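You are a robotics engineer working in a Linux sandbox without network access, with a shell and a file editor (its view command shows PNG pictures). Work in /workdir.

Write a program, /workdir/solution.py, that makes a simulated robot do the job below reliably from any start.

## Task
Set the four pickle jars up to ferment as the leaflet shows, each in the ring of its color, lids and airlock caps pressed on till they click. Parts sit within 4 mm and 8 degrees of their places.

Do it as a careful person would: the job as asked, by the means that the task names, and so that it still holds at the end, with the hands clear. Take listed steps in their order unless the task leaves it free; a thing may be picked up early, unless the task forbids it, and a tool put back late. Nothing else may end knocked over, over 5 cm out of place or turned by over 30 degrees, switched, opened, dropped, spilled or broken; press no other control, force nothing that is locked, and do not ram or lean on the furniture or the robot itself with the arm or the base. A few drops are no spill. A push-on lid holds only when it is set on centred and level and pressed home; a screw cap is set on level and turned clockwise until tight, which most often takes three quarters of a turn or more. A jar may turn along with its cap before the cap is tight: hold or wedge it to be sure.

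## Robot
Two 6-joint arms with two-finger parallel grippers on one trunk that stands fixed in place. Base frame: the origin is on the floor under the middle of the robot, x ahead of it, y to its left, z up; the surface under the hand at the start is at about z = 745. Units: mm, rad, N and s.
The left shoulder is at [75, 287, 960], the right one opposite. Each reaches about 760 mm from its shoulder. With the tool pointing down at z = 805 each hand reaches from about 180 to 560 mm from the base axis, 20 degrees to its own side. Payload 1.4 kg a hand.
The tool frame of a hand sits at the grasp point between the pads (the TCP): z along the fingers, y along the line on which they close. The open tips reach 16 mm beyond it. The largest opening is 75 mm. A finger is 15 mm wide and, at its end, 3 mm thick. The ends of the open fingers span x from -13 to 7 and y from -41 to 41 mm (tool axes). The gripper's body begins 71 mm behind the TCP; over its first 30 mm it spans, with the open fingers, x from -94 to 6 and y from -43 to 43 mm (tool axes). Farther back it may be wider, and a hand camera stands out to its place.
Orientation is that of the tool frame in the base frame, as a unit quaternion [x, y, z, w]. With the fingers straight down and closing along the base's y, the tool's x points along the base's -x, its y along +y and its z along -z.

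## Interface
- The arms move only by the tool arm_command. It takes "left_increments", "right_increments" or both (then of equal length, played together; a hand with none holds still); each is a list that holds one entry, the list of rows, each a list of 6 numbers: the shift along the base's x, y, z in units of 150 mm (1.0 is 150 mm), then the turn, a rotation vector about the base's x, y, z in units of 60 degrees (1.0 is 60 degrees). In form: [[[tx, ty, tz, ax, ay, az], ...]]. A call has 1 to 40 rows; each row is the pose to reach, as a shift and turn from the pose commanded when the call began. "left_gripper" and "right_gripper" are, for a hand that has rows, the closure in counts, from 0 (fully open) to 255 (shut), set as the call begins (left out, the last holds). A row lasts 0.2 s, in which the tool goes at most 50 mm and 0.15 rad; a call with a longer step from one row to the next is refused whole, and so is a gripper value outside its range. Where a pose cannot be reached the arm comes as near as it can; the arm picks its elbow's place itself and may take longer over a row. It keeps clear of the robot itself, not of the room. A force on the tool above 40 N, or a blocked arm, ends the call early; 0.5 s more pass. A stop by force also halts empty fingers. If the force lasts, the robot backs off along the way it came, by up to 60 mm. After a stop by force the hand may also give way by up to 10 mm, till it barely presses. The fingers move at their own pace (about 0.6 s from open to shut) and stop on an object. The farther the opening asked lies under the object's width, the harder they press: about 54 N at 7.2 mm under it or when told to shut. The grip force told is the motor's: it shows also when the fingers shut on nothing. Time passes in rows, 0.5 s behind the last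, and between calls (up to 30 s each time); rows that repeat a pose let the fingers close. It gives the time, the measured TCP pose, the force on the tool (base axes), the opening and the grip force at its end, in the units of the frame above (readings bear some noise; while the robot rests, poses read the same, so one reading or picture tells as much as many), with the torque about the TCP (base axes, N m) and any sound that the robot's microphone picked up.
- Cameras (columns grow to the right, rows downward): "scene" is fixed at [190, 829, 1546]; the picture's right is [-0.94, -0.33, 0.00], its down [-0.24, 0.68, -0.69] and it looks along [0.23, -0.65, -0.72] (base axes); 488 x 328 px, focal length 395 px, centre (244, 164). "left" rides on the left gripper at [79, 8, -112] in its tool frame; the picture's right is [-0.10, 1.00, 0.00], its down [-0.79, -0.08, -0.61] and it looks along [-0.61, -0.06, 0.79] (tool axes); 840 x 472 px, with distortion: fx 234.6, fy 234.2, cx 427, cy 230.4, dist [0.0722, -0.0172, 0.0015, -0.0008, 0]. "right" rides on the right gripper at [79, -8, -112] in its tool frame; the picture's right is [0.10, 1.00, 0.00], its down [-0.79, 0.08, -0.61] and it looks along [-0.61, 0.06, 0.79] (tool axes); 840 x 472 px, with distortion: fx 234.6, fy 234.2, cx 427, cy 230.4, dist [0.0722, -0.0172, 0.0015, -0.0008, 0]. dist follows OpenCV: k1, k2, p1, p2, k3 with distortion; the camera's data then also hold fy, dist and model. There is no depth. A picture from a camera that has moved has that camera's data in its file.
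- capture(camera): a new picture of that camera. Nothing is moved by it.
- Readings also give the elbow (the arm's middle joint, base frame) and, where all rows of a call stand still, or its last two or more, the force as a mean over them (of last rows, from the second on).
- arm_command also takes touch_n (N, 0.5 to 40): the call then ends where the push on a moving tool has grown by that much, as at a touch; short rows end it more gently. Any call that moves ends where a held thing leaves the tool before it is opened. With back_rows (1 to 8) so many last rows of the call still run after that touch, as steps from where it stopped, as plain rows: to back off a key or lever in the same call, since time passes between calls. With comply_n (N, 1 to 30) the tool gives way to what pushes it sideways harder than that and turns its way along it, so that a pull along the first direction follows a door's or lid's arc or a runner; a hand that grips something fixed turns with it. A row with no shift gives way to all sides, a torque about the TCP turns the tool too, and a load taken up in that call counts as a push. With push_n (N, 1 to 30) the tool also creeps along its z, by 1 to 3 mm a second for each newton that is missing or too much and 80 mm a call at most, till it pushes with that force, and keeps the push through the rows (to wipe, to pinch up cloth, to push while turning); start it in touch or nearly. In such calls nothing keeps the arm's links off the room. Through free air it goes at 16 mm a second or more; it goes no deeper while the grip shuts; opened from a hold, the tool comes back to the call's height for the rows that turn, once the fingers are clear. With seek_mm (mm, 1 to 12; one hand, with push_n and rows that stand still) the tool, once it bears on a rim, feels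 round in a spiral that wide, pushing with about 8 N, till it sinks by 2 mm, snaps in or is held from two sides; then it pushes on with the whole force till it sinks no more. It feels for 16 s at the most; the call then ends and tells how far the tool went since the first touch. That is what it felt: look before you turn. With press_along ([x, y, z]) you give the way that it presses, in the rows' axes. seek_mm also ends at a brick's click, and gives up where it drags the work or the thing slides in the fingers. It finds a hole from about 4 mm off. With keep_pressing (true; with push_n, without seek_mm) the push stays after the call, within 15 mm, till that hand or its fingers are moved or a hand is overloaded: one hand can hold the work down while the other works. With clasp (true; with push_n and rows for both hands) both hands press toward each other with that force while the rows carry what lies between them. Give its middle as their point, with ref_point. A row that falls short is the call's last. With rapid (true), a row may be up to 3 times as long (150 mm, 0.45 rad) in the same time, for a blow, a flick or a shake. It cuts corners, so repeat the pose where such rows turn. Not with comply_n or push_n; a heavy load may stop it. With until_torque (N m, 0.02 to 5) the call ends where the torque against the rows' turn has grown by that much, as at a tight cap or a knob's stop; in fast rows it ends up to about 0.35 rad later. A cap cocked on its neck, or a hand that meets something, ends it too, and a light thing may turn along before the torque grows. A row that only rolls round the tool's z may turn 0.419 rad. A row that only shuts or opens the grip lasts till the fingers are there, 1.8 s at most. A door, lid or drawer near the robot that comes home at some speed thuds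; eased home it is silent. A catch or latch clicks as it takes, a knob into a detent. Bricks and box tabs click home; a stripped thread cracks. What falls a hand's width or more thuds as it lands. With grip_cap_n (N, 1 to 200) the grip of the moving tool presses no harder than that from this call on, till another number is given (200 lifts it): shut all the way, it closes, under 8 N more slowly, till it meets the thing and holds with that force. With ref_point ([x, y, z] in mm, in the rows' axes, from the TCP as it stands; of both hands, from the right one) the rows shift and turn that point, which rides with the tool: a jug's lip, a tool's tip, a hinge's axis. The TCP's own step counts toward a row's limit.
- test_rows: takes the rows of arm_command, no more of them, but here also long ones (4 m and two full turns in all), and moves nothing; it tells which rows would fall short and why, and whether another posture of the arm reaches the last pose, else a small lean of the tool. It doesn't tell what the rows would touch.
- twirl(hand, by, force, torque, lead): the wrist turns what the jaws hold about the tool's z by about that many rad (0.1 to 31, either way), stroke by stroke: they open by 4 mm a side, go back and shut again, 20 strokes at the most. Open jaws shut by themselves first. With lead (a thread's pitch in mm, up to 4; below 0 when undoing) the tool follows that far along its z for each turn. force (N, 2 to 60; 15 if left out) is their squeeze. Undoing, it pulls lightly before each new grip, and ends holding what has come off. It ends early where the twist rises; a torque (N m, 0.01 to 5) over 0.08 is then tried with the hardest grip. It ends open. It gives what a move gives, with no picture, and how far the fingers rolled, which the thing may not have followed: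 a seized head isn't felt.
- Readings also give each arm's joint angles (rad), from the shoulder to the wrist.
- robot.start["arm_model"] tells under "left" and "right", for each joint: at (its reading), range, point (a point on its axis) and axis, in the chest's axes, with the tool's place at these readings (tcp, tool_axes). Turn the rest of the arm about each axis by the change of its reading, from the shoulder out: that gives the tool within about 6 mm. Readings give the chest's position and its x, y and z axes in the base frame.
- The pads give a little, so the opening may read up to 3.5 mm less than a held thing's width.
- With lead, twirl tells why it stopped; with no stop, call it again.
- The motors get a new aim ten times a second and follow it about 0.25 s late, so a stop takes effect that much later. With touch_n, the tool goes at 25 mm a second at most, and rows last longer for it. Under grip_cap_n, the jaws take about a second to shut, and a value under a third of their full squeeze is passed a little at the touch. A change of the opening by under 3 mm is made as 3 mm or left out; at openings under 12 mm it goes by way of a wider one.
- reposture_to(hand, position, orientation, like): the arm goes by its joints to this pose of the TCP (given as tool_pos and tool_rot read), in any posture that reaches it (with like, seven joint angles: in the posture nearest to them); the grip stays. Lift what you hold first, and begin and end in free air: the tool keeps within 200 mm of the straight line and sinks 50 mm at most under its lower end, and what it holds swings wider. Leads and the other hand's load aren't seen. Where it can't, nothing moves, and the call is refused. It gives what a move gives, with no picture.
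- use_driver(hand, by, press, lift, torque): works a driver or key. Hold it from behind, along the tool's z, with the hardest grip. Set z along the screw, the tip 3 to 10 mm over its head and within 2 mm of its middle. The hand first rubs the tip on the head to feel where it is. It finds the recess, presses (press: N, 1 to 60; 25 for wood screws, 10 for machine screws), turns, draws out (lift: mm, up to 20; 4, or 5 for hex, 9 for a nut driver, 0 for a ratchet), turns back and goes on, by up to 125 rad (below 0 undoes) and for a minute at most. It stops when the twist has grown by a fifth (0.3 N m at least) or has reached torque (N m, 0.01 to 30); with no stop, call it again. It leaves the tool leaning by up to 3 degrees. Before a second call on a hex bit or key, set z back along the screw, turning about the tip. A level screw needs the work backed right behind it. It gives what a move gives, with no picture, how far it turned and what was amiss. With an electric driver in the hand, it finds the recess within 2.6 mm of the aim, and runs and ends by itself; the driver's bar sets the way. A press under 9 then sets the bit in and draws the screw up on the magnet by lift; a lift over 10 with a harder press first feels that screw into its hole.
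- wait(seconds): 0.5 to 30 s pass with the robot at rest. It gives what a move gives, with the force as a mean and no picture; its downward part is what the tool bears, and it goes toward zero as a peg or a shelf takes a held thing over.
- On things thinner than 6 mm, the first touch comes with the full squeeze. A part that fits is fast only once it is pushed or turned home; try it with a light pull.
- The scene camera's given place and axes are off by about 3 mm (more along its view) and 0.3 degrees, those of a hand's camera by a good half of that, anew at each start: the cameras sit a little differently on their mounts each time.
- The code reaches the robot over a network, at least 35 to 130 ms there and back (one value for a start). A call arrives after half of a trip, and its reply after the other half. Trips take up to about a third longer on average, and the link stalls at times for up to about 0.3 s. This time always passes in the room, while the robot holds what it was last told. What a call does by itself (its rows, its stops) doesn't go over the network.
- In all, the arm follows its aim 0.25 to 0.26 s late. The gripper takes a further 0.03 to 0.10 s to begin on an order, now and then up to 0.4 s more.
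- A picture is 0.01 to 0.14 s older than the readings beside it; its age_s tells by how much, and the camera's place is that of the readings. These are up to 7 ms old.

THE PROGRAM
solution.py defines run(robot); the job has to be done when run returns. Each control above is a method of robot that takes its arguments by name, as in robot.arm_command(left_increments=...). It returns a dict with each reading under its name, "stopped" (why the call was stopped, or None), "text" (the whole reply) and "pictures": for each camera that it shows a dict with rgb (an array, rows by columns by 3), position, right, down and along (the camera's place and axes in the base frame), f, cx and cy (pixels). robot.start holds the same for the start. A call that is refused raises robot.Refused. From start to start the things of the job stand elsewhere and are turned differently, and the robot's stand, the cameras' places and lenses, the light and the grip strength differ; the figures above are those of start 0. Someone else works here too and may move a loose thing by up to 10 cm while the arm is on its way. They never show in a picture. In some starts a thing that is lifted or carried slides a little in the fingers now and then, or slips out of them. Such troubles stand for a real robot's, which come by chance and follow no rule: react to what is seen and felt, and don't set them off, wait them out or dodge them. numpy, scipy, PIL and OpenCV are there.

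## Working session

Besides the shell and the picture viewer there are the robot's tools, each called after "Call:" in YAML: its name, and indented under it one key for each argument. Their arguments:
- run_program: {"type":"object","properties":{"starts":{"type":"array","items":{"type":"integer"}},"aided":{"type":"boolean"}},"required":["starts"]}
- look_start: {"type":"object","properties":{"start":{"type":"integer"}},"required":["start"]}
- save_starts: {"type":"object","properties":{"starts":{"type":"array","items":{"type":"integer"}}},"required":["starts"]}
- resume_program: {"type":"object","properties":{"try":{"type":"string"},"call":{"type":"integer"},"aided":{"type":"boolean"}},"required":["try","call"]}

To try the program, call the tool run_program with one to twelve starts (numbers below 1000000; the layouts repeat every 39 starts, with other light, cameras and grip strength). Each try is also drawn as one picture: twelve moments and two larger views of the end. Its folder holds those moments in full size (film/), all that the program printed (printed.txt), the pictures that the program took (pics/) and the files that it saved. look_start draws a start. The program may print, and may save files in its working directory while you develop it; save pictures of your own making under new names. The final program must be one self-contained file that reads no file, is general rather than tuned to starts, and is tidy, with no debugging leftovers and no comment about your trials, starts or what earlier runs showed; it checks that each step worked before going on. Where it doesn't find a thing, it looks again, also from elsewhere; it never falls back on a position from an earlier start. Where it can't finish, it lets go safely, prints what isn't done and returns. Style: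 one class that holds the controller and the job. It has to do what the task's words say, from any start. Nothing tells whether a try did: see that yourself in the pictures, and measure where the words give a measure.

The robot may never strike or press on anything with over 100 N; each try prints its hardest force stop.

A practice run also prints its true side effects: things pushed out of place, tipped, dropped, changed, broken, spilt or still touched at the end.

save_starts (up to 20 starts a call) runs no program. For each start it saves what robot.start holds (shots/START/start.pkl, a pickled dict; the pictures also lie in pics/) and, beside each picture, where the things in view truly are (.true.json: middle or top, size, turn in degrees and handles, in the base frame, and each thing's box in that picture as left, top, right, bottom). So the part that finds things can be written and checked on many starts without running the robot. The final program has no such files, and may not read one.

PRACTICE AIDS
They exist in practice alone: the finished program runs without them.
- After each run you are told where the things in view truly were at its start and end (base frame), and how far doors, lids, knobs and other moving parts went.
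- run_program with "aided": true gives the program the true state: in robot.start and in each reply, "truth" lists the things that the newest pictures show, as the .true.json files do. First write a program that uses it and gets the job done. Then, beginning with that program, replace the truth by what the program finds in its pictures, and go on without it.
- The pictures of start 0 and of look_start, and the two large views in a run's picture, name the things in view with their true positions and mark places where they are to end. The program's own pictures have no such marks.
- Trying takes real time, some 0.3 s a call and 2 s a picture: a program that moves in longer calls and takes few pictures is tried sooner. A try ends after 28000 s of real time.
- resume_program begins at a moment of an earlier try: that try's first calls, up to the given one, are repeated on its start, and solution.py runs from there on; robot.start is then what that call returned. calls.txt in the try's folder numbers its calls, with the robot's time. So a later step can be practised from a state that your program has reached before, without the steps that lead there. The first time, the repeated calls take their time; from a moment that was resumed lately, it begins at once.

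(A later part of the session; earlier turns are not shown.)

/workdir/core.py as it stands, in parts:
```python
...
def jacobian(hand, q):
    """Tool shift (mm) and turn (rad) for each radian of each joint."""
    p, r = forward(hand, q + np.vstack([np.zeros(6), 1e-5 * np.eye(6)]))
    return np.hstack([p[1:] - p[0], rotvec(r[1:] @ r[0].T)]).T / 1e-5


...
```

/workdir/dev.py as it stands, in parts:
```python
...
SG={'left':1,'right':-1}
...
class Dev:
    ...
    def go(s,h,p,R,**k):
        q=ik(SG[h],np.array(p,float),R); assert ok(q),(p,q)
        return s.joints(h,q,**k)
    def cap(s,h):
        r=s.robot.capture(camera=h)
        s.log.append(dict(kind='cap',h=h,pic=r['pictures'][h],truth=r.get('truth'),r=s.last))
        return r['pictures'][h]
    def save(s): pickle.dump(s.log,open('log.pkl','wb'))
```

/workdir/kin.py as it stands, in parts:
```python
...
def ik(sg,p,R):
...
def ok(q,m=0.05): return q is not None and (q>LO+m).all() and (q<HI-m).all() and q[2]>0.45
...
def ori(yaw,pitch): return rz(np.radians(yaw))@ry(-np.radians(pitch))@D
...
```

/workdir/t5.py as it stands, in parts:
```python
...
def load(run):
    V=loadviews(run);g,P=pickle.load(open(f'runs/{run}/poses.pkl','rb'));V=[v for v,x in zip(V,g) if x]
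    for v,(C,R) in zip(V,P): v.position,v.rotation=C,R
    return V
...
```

View /workdir/v/a.png

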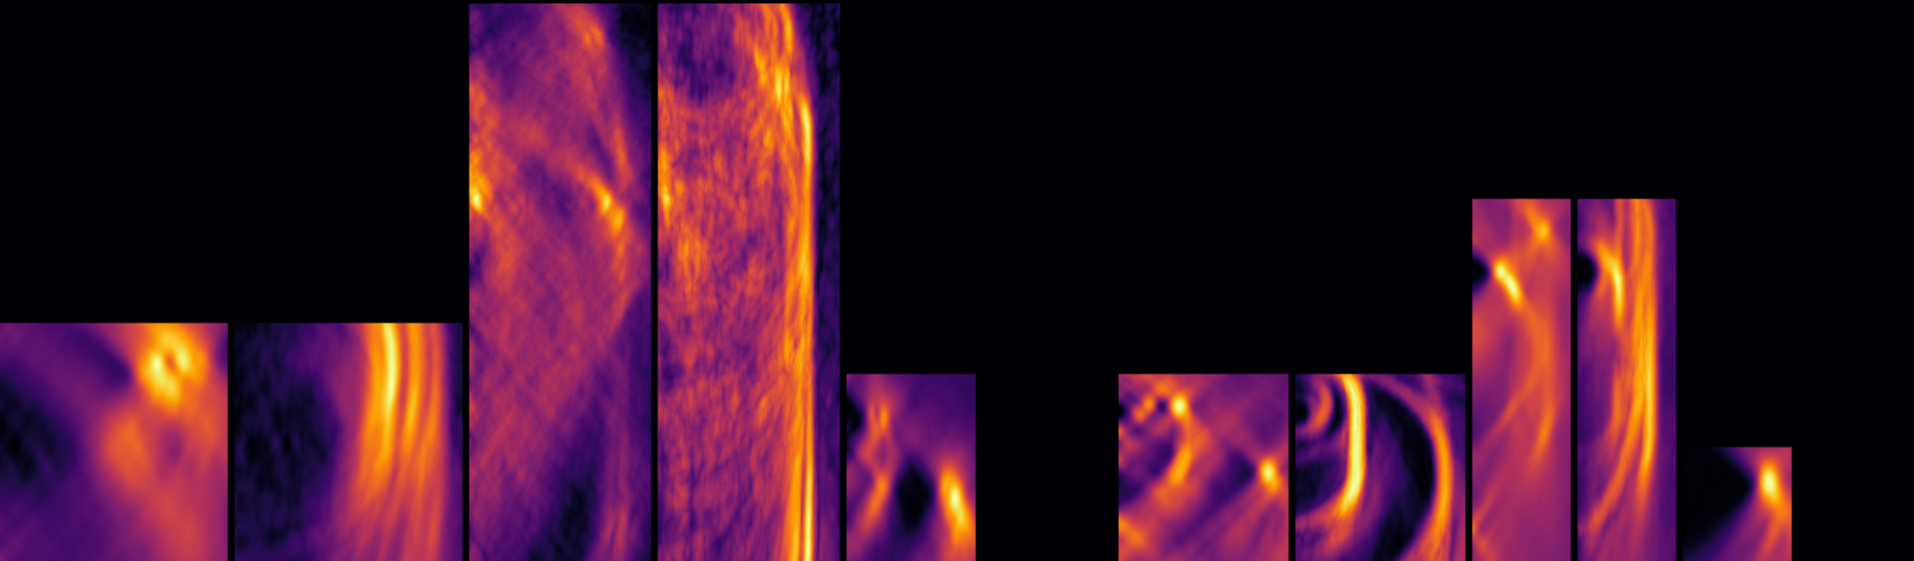

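```bash
cd /workdir
cat > an4.py <<'E'
from tl import *
from scipy.optimize import least_squares
D=[]
for run in ('005_start25','005_start18','007_start25'):
    for l in pickle.load(open(f'runs/{run}/log.pkl','rb')):
        if l['kind']=='move':
            h=l['h'];q=np.delete(l['r'][h+'_joint angles'],2);J=jacobian(h,q);J[:3]/=1000
            D.append((J,l['qc']-q,np.array(l['r'][h+'_ft_force']),np.array(l['r'][h+'_wrist_torque'])))
J,E,F,T=map(np.array,zip(*D))
def lin(A,Y):
    X=(A*E[:,None,:]).reshape(-1,6);k=np.linalg.lstsq(X,Y.ravel(),rcond=None)[0];return k,np.std(X@k-Y.ravel()),Y.std()
Jt=J.transpose(0,2,1)
print('F all6',lin(np.linalg.pinv(Jt[:,:,:3]),F))
print('F 6d',lin(np.linalg.pinv(Jt)[:,:3],F))
A=np.zeros((len(J),3,6));A[:,:,:3]=np.linalg.pinv(Jt[:,:3,:3]);print('F first3',lin(A,F))
print('T 6d',lin(np.linalg.pinv(Jt)[:,3:],T))
A=np.zeros((len(J),3,6));A[:,:,3:]=np.linalg.pinv(Jt[:,3:,3:]);print('T wrist',lin(A,T))
for lam in (.02,.05,.1,.2):
    P=J@np.linalg.inv(Jt@J+lam**2*np.eye(6));print(lam,lin(P[:,:3],F),lin(P[:,3:],T))
def ray(st,u,v):
    p=pickle.load(open(f'shots/{st}/start.pkl','rb'))['pictures']['scene'];return p['position'],p['along']+p['right']*(u-p['cx'])/p['f']+p['down']*(v-p['cy'])/p['f']
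for z in (870,893,910):
  for u,v in ((330,273),(466,314)):
    o,d=ray(0,u,v);print(z,o+d*(z-o[2])/d[2])
E
python3 an4.py
cat > solution.py <<'E'
import sys; sys.path.insert(0,'/workdir')
from dev import *
def run(robot):
    d=Dev(robot)
    d.go('right',[330,-250,1000],ori(10,10))
    d.go('left',[300,330,1000],ori(0,10))
    def look(h,T,yaw,pitch,dist,off=22):
        R=ori(yaw,pitch); c=np.array([79,8*SG[h],-113.]); a=np.radians(37.5-off); v=np.array([-np.sin(a),0,np.cos(a)])
        p=np.array(T)-R@(c+v*dist)
        if not ok(ik(SG[h],p,R)): print('no',T,p); return
        d.go(h,p,R,hold=1); d.cap(h); print('look',T,p)
    for yaw in (0,45,90,135):
      d.go('right',[420 if yaw<100 else 330,-60,860],ori(yaw,0),hold=2,right_gripper=0)
      T=[420 if yaw<100 else 330,-60,930]
      look('left',T,-80,70,300)
      if yaw!=45:
        d.go('right',[420 if yaw<100 else 330,-60,860],ori(yaw,0),hold=3,right_gripper=255); d.cap('left');d.cap('right')
      look('left',T,-80,35,330)
      d.go('left',[400,250,1020],ori(-60,40))
    d.save()
E
```

```text
F all6 (array([ -40.31,  -36.39, -180.45,  -11.05,   -3.5 ,  -26.39]), np.float64(2.5741456556419418), np.float64(4.500225223055168))
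F 6d (array([-24.15, -48.73, -26.13,  -1.17,  -1.49,  -2.08]), np.float64(2.1461892497516666), np.float64(4.500225223055168))
F first3 (array([-28.09,  -7.88, -65.49,   0.  ,   0.  ,   0.  ]), np.float64(3.0821694324600344), np.float64(4.500225223055168))
T 6d (array([ 1.04, -1.12,  1.02, -2.69, -2.66, -4.36]), np.float64(0.046037919122167564), np.float64(0.08646388049265881))
T wrist (array([ 0.  , -0.  ,  0.  , -3.3 , -5.09, -4.35]), np.float64(0.04486326958050439), np.float64(0.08646388049265881))
0.02 (array([-24.68, -49.76, -28.95,  -0.6 ,  -1.75,  -2.13]), np.float64(2.0899102258570013), np.float64(4.500225223055168)) (array([ 1.06, -1.14,  1.08, -2.76, -2.69, -4.4 ]), np.float64(0.045809023813372755), np.float64(0.08646388049265881))
0.05 (array([-27.27, -53.5 , -39.76,   0.54,  -2.7 ,  -2.33]), np.float64(2.000241158011409), np.float64(4.500225223055168)) (array([ 1.11, -1.24,  1.28, -3.03, -2.83, -4.61]), np.float64(0.045061561619283944), np.float64(0.08646388049265881))
0.1 (array([-34.66, -61.66, -65.2 ,   1.07,  -4.58,  -2.7 ]), np.float64(2.108912236878356), np.float64(4.500225223055168)) (array([ 0.89, -1.51,  1.94, -3.72, -3.18, -5.13]), np.float64(0.044010972870223014), np.float64(0.08646388049265881))
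0.2 (array([ -56.64,  -84.4 , -144.37,    0.97,   -8.86,   -3.56]), np.float64(2.3837568934735685), np.float64(4.500225223055168)) (array([-0.98, -1.53,  5.64, -5.31, -4.1 , -6.29]), np.float64(0.043051170901788026), np.float64(0.08646388049265881))
870 [157.9  431.58 870.  ]
870 [-79.97 431.26 870.  ]
893 [158.99 445.1  893.  ]
893 [-70.78 444.79 893.  ]
910 [159.8 455.1 910. ]
910 [-63.99 454.79 910.  ]
```

Call:
run_program:
  starts: [25]
  aided: true

```text
start 25: the program ran to its end; ended at 42 s after 35 calls; force stops 0; side effects: none; picture: runs/008_start25/film.png
truly, at the start (base frame, mm): fermenting caddy middle [440.0, 50.0, 762.0], turned -90.0 degrees; cucumber pickle jar middle [530.0, 365.0, 804.0], turned -64.0 degrees; pickling weight middle [389.0, 318.0, 768.0], turned 66.0 degrees; airlock middle [274.0, -402.0, 775.0], turned -16.0 degrees; carrot pickle jar middle [388.0, 430.0, 804.0], turned -29.0 degrees; pickling weight middle [386.0, 229.0, 768.0], turned 5.0 degrees; airlock middle [528.0, -381.0, 775.0], turned -1.0 degrees; cabbage pickle jar middle [512.0, 483.0, 804.0], turned 18.0 degrees; pickling weight middle [297.0, 363.0, 768.0], turned 75.0 degrees; airlock middle [354.0, -329.0, 785.0], turned -163.0 degrees; lemon pickle jar middle [555.0, 279.0, 804.0], turned -99.0 degrees; pickling weight middle [321.0, 288.0, 768.0], turned 177.0 degrees; airlock middle [292.0, -281.0, 785.0], turned 9.0 degrees; fermenting lid middle [577.0, -143.0, 764.0], turned -153.0 degrees; airlock cap middle [306.0, -107.0, 761.0], turned 60.0 degrees; fermenting lid middle [510.0, -240.0, 768.0], turned -90.0 degrees
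truly, at the end (base frame, mm): fermenting caddy middle [440.0, 50.0, 762.0], turned -90.0 degrees; cucumber pickle jar middle [530.0, 365.0, 804.0], turned -64.0 degrees; pickling weight middle [389.0, 318.0, 768.0], turned 66.0 degrees; airlock middle [274.0, -402.0, 775.0], turned -16.0 degrees; carrot pickle jar middle [388.0, 430.0, 804.0], turned -29.0 degrees; pickling weight middle [386.0, 229.0, 768.0], turned 5.0 degrees; cabbage pickle jar middle [512.0, 483.0, 804.0], turned 18.0 degrees; pickling weight middle [297.0, 363.0, 768.0], turned 75.0 degrees; lemon pickle jar middle [555.0, 279.0, 804.0], turned -99.0 degrees; pickling weight middle [321.0, 288.0, 768.0], turned 177.0 degrees; airlock middle [292.0, -281.0, 785.0], turned 9.0 degrees; fermenting lid middle [577.0, -143.0, 764.0], turned -153.0 degrees; airlock cap middle [306.0, -107.0, 761.0], turned 60.0 degrees; fermenting lid middle [510.0, -240.0, 768.0], turned -90.0 degrees; airlock cap middle [355.0, -178.0, 761.0], turned -90.0 degrees; fermenting lid middle [406.0, -94.0, 765.0], turned -174.0 degrees
look [420, -60, 930] [383.31845525 101.96121401 989.12516956]
look [420, -60, 930] [ 390.39659442   61.81909201 1092.65417016]
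look [420, -60, 930] [383.31845525 101.96121401 989.12516956]
look [420, -60, 930] [ 390.39659442   61.81909201 1092.65417016]
look [420, -60, 930] [383.31845525 101.96121401 989.12516956]
look [420, -60, 930] [ 390.39659442   61.81909201 1092.65417016]
look [330, -60, 930] [293.31845525 101.96121401 989.12516956]
look [330, -60, 930] [ 300.39659442   61.81909201 1092.65417016]
```

```bash
cd /workdir && ls -la && wc -l src/*.py && cat src/00_head.py src/10_geo.py
```

```text
total 136
drwxr-xr-x  9 agent agent  4096 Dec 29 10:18 .
drwxr-xr-x 22 root  root   4096 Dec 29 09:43 ..
drwxr-xr-x  2 agent agent  4096 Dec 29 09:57 __pycache__
-rw-r--r--  1 agent agent  1163 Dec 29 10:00 an1.py
-rw-r--r--  1 agent agent  2538 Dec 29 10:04 an2.py
-rw-r--r--  1 agent agent  1493 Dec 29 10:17 an3.py
-rw-r--r--  1 agent agent  1313 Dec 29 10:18 an4.py
-rw-r--r--  1 agent agent   212 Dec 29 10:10 build.py
-rw-r--r--  1 agent agent 22336 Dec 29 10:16 core.py
-rw-r--r--  1 agent agent  1477 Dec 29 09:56 dev.py
-rw-r--r--  1 agent agent  2823 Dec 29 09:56 kin.py
-rw-r--r--  1 agent agent  1970 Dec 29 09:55 kin0.py
drwxr-xr-x  2 agent agent  4096 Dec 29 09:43 pics
drwxr-xr-x  9 agent agent  4096 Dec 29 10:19 runs
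-rw-r--r--  1 agent agent  5108 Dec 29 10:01 sfm.py
drwxr-xr-x 41 agent agent  4096 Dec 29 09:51 shots
-rw-r--r--  1 agent agent   912 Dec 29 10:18 solution.py
drwxr-xr-x  2 agent agent  4096 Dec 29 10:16 src
drwxr-xr-x  3 agent agent  4096 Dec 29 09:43 start0
-rw-r--r--  1 agent agent   769 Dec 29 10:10 t1.py
-rw-r--r--  1 agent agent   312 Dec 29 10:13 t2.py
-rw-r--r--  1 agent agent  1903 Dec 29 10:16 t3.py
-rw-r--r--  1 agent agent  1850 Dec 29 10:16 t4.py
-rw-r--r--  1 agent agent  2555 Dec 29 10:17 t5.py
-rw-r--r--  1 agent agent  2360 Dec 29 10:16 tl.py
-rw-r--r--  1 agent agent   236 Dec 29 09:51 truthlib.py
drwxr-xr-x  2 agent agent  4096 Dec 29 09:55 v
   13 src/00_head.py
  133 src/10_geo.py
  152 src/20_calib.py
   59 src/30_shapes.py
  119 src/40_fit.py
  476 total
"""Sets up the fermenting kit: jars into their rings, then weights, lids, airlocks and caps.

Lengths are in mm and angles in rad. A pose is a pair (position, rotation matrix). Every part is a
body of revolution, placed by the middle of its underside (foot) and the direction of its axis.
"""
import itertools
from types import SimpleNamespace as Record

import cv2
import numpy as np
from scipy import ndimage, sparse
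from scipy.spatial.transform import Rotation

# ---------------------------------------------------------------------------------- geometry

TABLE, BOARD = 745.0, 755.0
UP = np.array([0.0, 0.0, 1.0])
SIDE = {"left": 1, "right": -1}
OTHER = {"left": "right", "right": "left"}
Q_MIN = np.array([-2.583, -1.536, 0.45, -1.536, 0.035, -2.059])
Q_MAX = np.array([3.019, 2.059, 3.054, 1.536, 3.107, 2.059])
UPPER_ARM, FOREARM, WRIST_LINK = 264.0, np.array([245.0, 0.0, 60.0]), 74.0
WRIST_TO_TCP = np.array([44.0, 0.0, 166.3])


def norm(v):
    return np.linalg.norm(v, axis=-1)


def unit(v):
    return np.asarray(v, float) / np.maximum(norm(v), 1e-9)[..., None]


def turn(axis, angle):
    """Rotation matrices about a coordinate axis (0, 1 or 2)."""
    i, j = (axis + 1) % 3, (axis + 2) % 3
    m = np.zeros(np.shape(angle) + (3, 3))
    m[..., axis, axis] = 1
    m[..., i, i] = m[..., j, j] = np.cos(angle)
    m[..., j, i] = np.sin(angle)
    m[..., i, j] = -m[..., j, i]
    return m


def rot(vector):
    return Rotation.from_rotvec(vector).as_matrix()


def rotvec(matrix):
    return Rotation.from_matrix(matrix).as_rotvec()


def apply(matrix, vector):
    return (matrix @ np.asarray(vector, float)[..., None])[..., 0]


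def angle_between(a, b):
    return np.arctan2(norm(np.cross(a, b)), np.sum(a * b, axis=-1))


def align(a, b):
    """The smallest rotation that takes direction a to direction b."""
    return rot(unit(np.cross(a, b) + [1e-12, 0, 0]) * angle_between(a, b))


def tool_down(yaw, pitch, bank=0.0):
    """The tool pointing down, then leaned toward the heading yaw by pitch and sideways by bank."""
    return turn(2, yaw) @ turn(1, -np.asarray(pitch)) @ turn(0, bank) @ np.diag([-1.0, 1.0, -1.0])


def arm_base(hand):
    return np.array([60.0, 300.0 * SIDE[hand], 960.0])


def chain(hand, q):
    """Shoulder, elbow, wrist pitch joint, wrist centre, TCP and tool rotation for joint angles."""
    side, q = SIDE[hand], np.asarray(q)
    r = turn(2, -side * q[..., 0])
    shoulder = arm_base(hand) + 20 * r[..., 0]
    r = r @ turn(1, q[..., 1])
    elbow = shoulder + UPPER_ARM * r[..., 2]
    r = r @ turn(1, q[..., 2] - np.pi / 2)
    knuckle = elbow + r @ FOREARM
    r = r @ turn(1, q[..., 3])
    wrist = knuckle + WRIST_LINK * r[..., 0]
    r = r @ turn(2, side * (q[..., 4] - np.pi / 2)) @ turn(0, -side * q[..., 5]) @ turn(1, np.pi / 2)
    return shoulder, elbow, knuckle, wrist, wrist + r @ WRIST_TO_TCP, r


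def forward(hand, q):
    return chain(hand, q)[4:]


def inverse(hand, p, r):
    """Joint angles for tool poses, elbow up; NaN where a pose is out of reach."""
    side, length = SIDE[hand], norm(FOREARM)
    w = p - r @ WRIST_TO_TCP - arm_base(hand)
    heading = np.arctan2(w[..., 1], w[..., 0])
    local = turn(2, -heading) @ r @ turn(1, -np.pi / 2)
    yaw = np.arcsin(np.clip(local[..., 1, 0], -1, 1))
    pitch = np.arctan2(local[..., 0, 0], -local[..., 2, 0])
    pitch = np.pi / 2 - pitch
    rest = turn(2, -yaw) @ turn(1, -pitch) @ local
    roll = np.arctan2(rest[..., 2, 1], rest[..., 1, 1])
    out = np.hypot(w[..., 0], w[..., 1]) - 20 - WRIST_LINK * np.cos(pitch)
    up = w[..., 2] + WRIST_LINK * np.sin(pitch)
    cos = (out**2 + up**2 - UPPER_ARM**2 - length**2) / (2 * UPPER_ARM * length)
    bend = np.arccos(np.where(np.abs(cos) <= 1, cos, np.nan))
    shoulder = np.arctan2(out, up) - np.arctan2(length * np.sin(bend), UPPER_ARM + length * cos)
    elbow = bend + np.arctan2(FOREARM[2], FOREARM[0])
    return np.stack([-side * heading, shoulder, elbow, pitch - shoulder - elbow + np.pi / 2,
                     side * yaw + np.pi / 2, -side * roll], -1)


def joint_room(q):
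    """The least distance of any joint from its limits; negative where there is no solution."""
    return np.nan_to_num(np.minimum(q - Q_MIN, Q_MAX - q).min(-1), nan=-1.0)


def jacobian(hand, q):
    """Tool shift (mm) and turn (rad) for each radian of each joint."""
    p, r = forward(hand, q + np.vstack([np.zeros(6), 1e-5 * np.eye(6)]))
    return np.hstack([p[1:] - p[0], rotvec(r[1:] @ r[0].T)]).T / 1e-5


def project(view, points):
    """Pixels and depths of points in a hand camera's picture."""
    local = (points - view.position) @ view.rotation
    depth = np.maximum(local[..., 2], 1e-3)
    x, y = local[..., 0] / depth, local[..., 1] / depth
    k1, k2, p1, p2 = view.dist[:4]
    r2 = np.minimum(x * x + y * y, 3.9)
    radial = 1 + r2 * (k1 + k2 * r2)
    u = x * radial + 2 * p1 * x * y + p2 * (r2 + 2 * x * x)
    v = y * radial + p1 * (r2 + 2 * y * y) + 2 * p2 * x * y
    return np.stack([u, v], -1) * view.focal + view.centre, np.where(r2 < 3.9, local[..., 2], -1.0)


def unproject(view, pixels):
    """Normalised image coordinates of pixels."""
    matrix = np.array([[view.focal[0], 0, view.centre[0]], [0, view.focal[1], view.centre[1]], [0, 0, 1]])
    stop = (cv2.TERM_CRITERIA_COUNT, 30, 0)
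    pixels = np.asarray(pixels, float).reshape(-1, 1, 2)
    return cv2.undistortPointsIter(pixels, matrix, view.dist, None, None, stop)[:, 0]
```

```bash
cd /workdir && cat src/20_calib.py src/30_shapes.py
```

```text
# ------------------------------------------------------------------------------- calibration
# An arm's error model holds, in this order: the joints' zero offsets, their sag under gravity,
# and the shift and turn of the camera on its mount and of the arm on its stand.

BACKLASH = np.array([0.0024, 0.0016, 0.0012, 0.0, 0.0017, 0.0005])
ERROR_MEAN = np.r_[np.zeros(6), 0, 0.0008, 0.0012, 0.006, 0.01, 0, np.zeros(12)]
ERROR_SPREAD = np.r_[0.015, 0.015, 0.015, 0.04, 0.04, 0.06, 1e-6, 0.0005, 0.001, 0.004, 0.005, 1e-6,
                     [1.0] * 3, [0.002] * 3, [0.8] * 3, [0.002] * 3]
VIEW_SPREAD = np.array([0.35] * 3 + [0.0012] * 3)


def gravity_torque(hand, q):
    """Rough torque (N m) that the arm's own weight puts on each joint."""
    steps = np.asarray(q)[..., None, :] + np.vstack([np.zeros(6), 1e-4 * np.eye(6)])
    shoulder, elbow, knuckle, wrist, _, r = chain(hand, steps)
    energy = 0.00981 * (0.5 * shoulder + 1.2 * elbow + 0.7 * knuckle + 1.35 * wrist + 63 * r[..., 2])[..., 2]
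    return (energy[..., :1] - energy[..., 1:]) / 1e-4


def joint_error(hand, error, q, lag):
    return error[:6] + error[6:12] * gravity_torque(hand, q) - BACKLASH * np.tanh(lag / 0.005)


def true_pose(hand, error, q, lag=0.0):
    """Where the tool truly is when the motors read q and trail their command by lag."""
    p, r = forward(hand, q + joint_error(hand, error, q, lag))
    stand = rot(error[21:24])
    return arm_base(hand) + error[18:21] + apply(stand, p - arm_base(hand)), stand @ r


def motor_angles(hand, error, p, r):
    """The motor readings at which the tool truly has these poses."""
    stand = rot(error[21:24]).T
    q = inverse(hand, arm_base(hand) + apply(stand, p - arm_base(hand) - error[18:21]), stand @ r)
    return q - joint_error(hand, error, q - error[:6], 0.0)


def camera_pose(view, error):
    """A picture's true camera pose, from the pose that the readings gave for it."""
    p0, r0 = forward(view.hand, view.q)
    p, r = true_pose(view.hand, error, view.q, view.lag)
    return (p + r @ (r0.T @ (view.told[0] - p0) + error[12:15]),
            r @ rot(error[15:18]) @ r0.T @ view.told[1])


def feature_tracks(views):
    """Texture points seen in three or more views: view index, point index, image coordinates."""
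    sift = cv2.SIFT_create(1500, contrastThreshold=0.015, enable_precise_upscale=True)
    places, looks = [], []
    for view in views:
        keys, look = sift.detectAndCompute(cv2.cvtColor(view.rgb, cv2.COLOR_RGB2GRAY), view.free)
        places.append(unproject(view, [key.pt for key in keys]))
        looks.append(np.sqrt(look / look.sum(1, keepdims=True)))
    first = np.cumsum([0] + [len(p) for p in places])
    links = []
    for i, j in itertools.combinations(range(len(views)), 2):
        alike = looks[i] @ looks[j].T
        a, b = np.arange(len(alike)), alike.argmax(1)
        mutual, best = alike.argmax(0)[b] == a, alike[a, b]
        alike[a, b] = 0
        a = np.flatnonzero(mutual & (1 - best < 0.64 * (1 - alike.max(1))))
        if len(a) >= 20:
            inlier = cv2.findEssentialMat(places[i][a], places[j][b[a]], np.eye(3), cv2.USAC_MAGSAC,
                                          0.999, 1 / views[i].focal[0])[1]
            if inlier is not None and inlier.sum() >= 20:
                a = a[inlier[:, 0] > 0]
                links.append(np.c_[first[i] + a, first[j] + b[a]])
    links = np.vstack(links)
    graph = sparse.coo_matrix((np.ones(len(links)), links.T), (first[-1], first[-1]))
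    track = sparse.csgraph.connected_components(graph, directed=False)[1]
    owner = np.repeat(np.arange(len(views)), np.diff(first))
    size = np.bincount(track)
    distinct = np.bincount(np.unique(np.c_[track, owner], axis=0)[:, 0])
    keep = ((size >= 3) & (size == distinct))[track]
    return owner[keep], np.unique(track[keep], return_inverse=True)[1], np.vstack(places)[keep]


def sum_by(index, values, count):
    total = np.zeros((count,) + values.shape[1:])
    np.add.at(total, index, values)
    return total


def error_slope(view, error):
    """How a picture's camera shifts and turns with each figure of its arm's error model."""
    p, r = camera_pose(view, error)
    nudged = [camera_pose(view, error + step) for step in 1e-6 * np.eye(len(error))]
    slope = np.array([np.r_[p1 - p, rotvec(r1 @ r.T)] for p1, r1 in nudged]).T / 1e-6
    return np.hstack([slope, 0 * slope] if view.hand == "left" else [0 * slope, slope])


def calibrate(views):
    """Bundle adjustment of both arms' error models over pictures of the still room.

    Returns the two models end to end, their covariance, the texture points and the median
    miss in pixels.
    """
    seen_by, point, seen_at = feature_tracks(views)
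    count, n, size = point.max() + 1, len(views), len(ERROR_MEAN)
    mean = np.r_[ERROR_MEAN, ERROR_MEAN, np.zeros(6 * n)]
    spread = np.r_[ERROR_SPREAD, ERROR_SPREAD, np.tile(VIEW_SPREAD, n)]
    state = mean.copy()
    gain = views[0].focal[0] / (1 + np.sum(seen_at**2, 1))**0.25

    def cameras():
        positions, rotations, slope = [], [], np.zeros((6 * n, len(state)))
        slope[:, 2 * size:] = np.eye(6 * n)
        for k, view in enumerate(views):
            at = size * (view.hand == "right")
            error, slack = state[at:at + size], state[2 * size + 6 * k:][:6]
            p, r = camera_pose(view, error)
            slope[6 * k:6 * k + 6, :2 * size] = error_slope(view, error)
            positions.append(p + slack[:3])
            rotations.append(rot(slack[3:]) @ r)
        return np.array(positions)[seen_by], np.array(rotations)[seen_by], slope

    for step, scale in enumerate([30, 20, 12, 8, 5, 3, 3, 2, 2, 1.5, 1.5, 1.5, 1.5, 1.5]):
        origin, axes, slope = cameras()
        if step in (0, 3, 6):
            ray = unit(apply(axes, np.c_[seen_at, np.ones(len(point))]))
            across = np.eye(3) - ray[:, :, None] * ray[:, None, :]
            points = apply(np.linalg.pinv(sum_by(point, across, count)), sum_by(point, apply(across, origin), count))
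        arm = points[point] - origin
        local = apply(axes.transpose(0, 2, 1), arm)
        depth = np.maximum(local[:, 2:], 20)
        miss = (local[:, :2] / depth - seen_at) * gain[:, None]
        weight = (local[:, 2] > 20) / (1 + (norm(miss) / scale)**2) / 0.5
        by_local = np.concatenate([np.broadcast_to(np.eye(2), (len(point), 2, 2)),
                                   -(local[:, :2] / depth)[..., None]], 2)
        by_point = (by_local * (gain * weight / depth[:, 0])[:, None, None]) @ axes.transpose(0, 2, 1)
        by_camera = np.concatenate([-by_point, np.cross(by_point, arm[:, None])], 2)
        residual = miss * weight[:, None]
        point_h = sum_by(point, by_point.transpose(0, 2, 1) @ by_point, count)
        point_g = sum_by(point, apply(by_point.transpose(0, 2, 1), residual), count)
        point_h += np.eye(3) / (30 + 0.3 * norm(points - [400, 0, 900]))[:, None, None]**2
        mixed = np.zeros((n, 6, count, 3))
        mixed[seen_by, :, point] = by_camera.transpose(0, 2, 1) @ by_point
        point_inverse = np.linalg.inv(point_h)
        reduce = np.einsum("aipj,pjk->aipk", mixed, point_inverse).reshape(6 * n, -1)
        mixed = mixed.reshape(6 * n, -1)
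        h = sparse.block_diag(list(sum_by(seen_by, by_camera.transpose(0, 2, 1) @ by_camera, n))).toarray()
        g = sum_by(seen_by, apply(by_camera.transpose(0, 2, 1), residual), n).ravel()
        h, g, slope = h - reduce @ mixed.T, g - reduce @ point_g.ravel(), slope * spread
        covariance = np.linalg.inv(slope.T @ h @ slope + np.eye(len(state)))
        change = -covariance @ (slope.T @ g + (state - mean) / spread)
        state += change * spread
        points -= apply(point_inverse, point_g + (mixed.T @ slope @ change).reshape(-1, 3))
    sound = np.bincount(point, norm(miss) < 1, count) >= 3
    covariance = (covariance * np.outer(spread, spread))[:2 * size, :2 * size]
    return state[:2 * size], covariance, points[sound], np.median(norm(miss))


# ------------------------------------------------------------------------------------ shapes
# A solid is convex and given by 14 planes (outward normal and offset). A kind of thing has
# drums (x, y, radius, low, high), and the circles (x, y, radius, height) and walls (as drums)
# that show as edges in a picture. All are in the thing's own frame.

RING_PLACES = {"cucumber": (-48, 48), "carrot": (48, 48), "cabbage": (-48, -48), "lemon": (48, -48)}
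CADDY_FLOOR = 12.0


def shape(drums, circles, walls=None, glass=()):
    """Figures of a kind of thing; glass drums take up room but hide nothing."""
    def full(rows, width):
        return np.array([(0, 0) * (len(row) < width) + tuple(row) for row in rows], float).reshape(-1, width)
    whole = full(list(drums) + list(glass), 5)
    return Record(opaque=full(drums, 5), drums=whole, circles=full(circles, 4), height=whole[:, 4].max(),
                  walls=whole if walls is None else full(walls, 5), radius=whole[:, 2].max())


SHAPES = {
    "caddy": shape([(x, y, 38, 12, 35) for x, y in RING_PLACES.values()],
                   [(x, y, 38, 35) for x, y in RING_PLACES.values()]),
    "jar": shape([(27, 0, 66)], [(30, 1), (27, 66), (26, 98)], [(30, 2, 76)], [(30, 0, 82), (27, 82, 98)]),
    "weight": shape([(22, 0, 8), (7, 8, 26)], [(22, 0), (22, 8), (7, 26)]),
    "lid": shape([(30, 0, 13), (11, 13, 26)], [(30, 0), (30, 13), (11, 13), (11, 26)]),
    "airlock": shape([], [(15, 60), (15, 18)], None, [(15, 18, 60), (4, 0, 18)]),
    "cap": shape([(18, 0, 12)], [(18, 0), (18, 12)]),
}


def drum_solids(drums, grow=0.0):
    around = np.arange(12) * np.pi / 6
    planes = np.zeros((len(drums), 14, 4))
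    planes[:, :12, :2] = np.c_[np.cos(around), np.sin(around)]
    planes[:, :12, 3] = -drums[:, :2] @ planes[0, :12, :2].T - 0.966 * drums[:, 2:3] if len(drums) else 0
    planes[:, 12:, 2] = [-1, 1]
    planes[:, 12:, 3] = drums[:, 3:] * [1, -1]
    return planes - [0, 0, 0, grow]


def box_solid(low, high):
    planes = np.c_[np.vstack([-np.eye(3), np.eye(3)]), np.r_[low, -np.asarray(high, float)]]
    return np.resize(planes, (1, 14, 4))


def placed(solids, p, r):
    normals = solids[..., :3] @ r.T
    return np.concatenate([normals, solids[..., 3:] - normals @ p[:, None]], -1)


def blocked(origin, points, solids):
    """Which points are hidden from the origin by any of the solids."""
    start = solids[..., :3] @ origin + solids[..., 3]
    rise = np.tensordot(points - origin, solids[..., :3], (1, 2))
    cross = -start / np.where(np.abs(rise) < 1e-9, 1e-9, rise)
    enter = np.where(rise <= -1e-9, cross, 0).max(-1)
    leave = np.where(rise > -1e-9, cross, 1).min(-1)
    return (enter < np.minimum(leave, 1)).any(-1)
```

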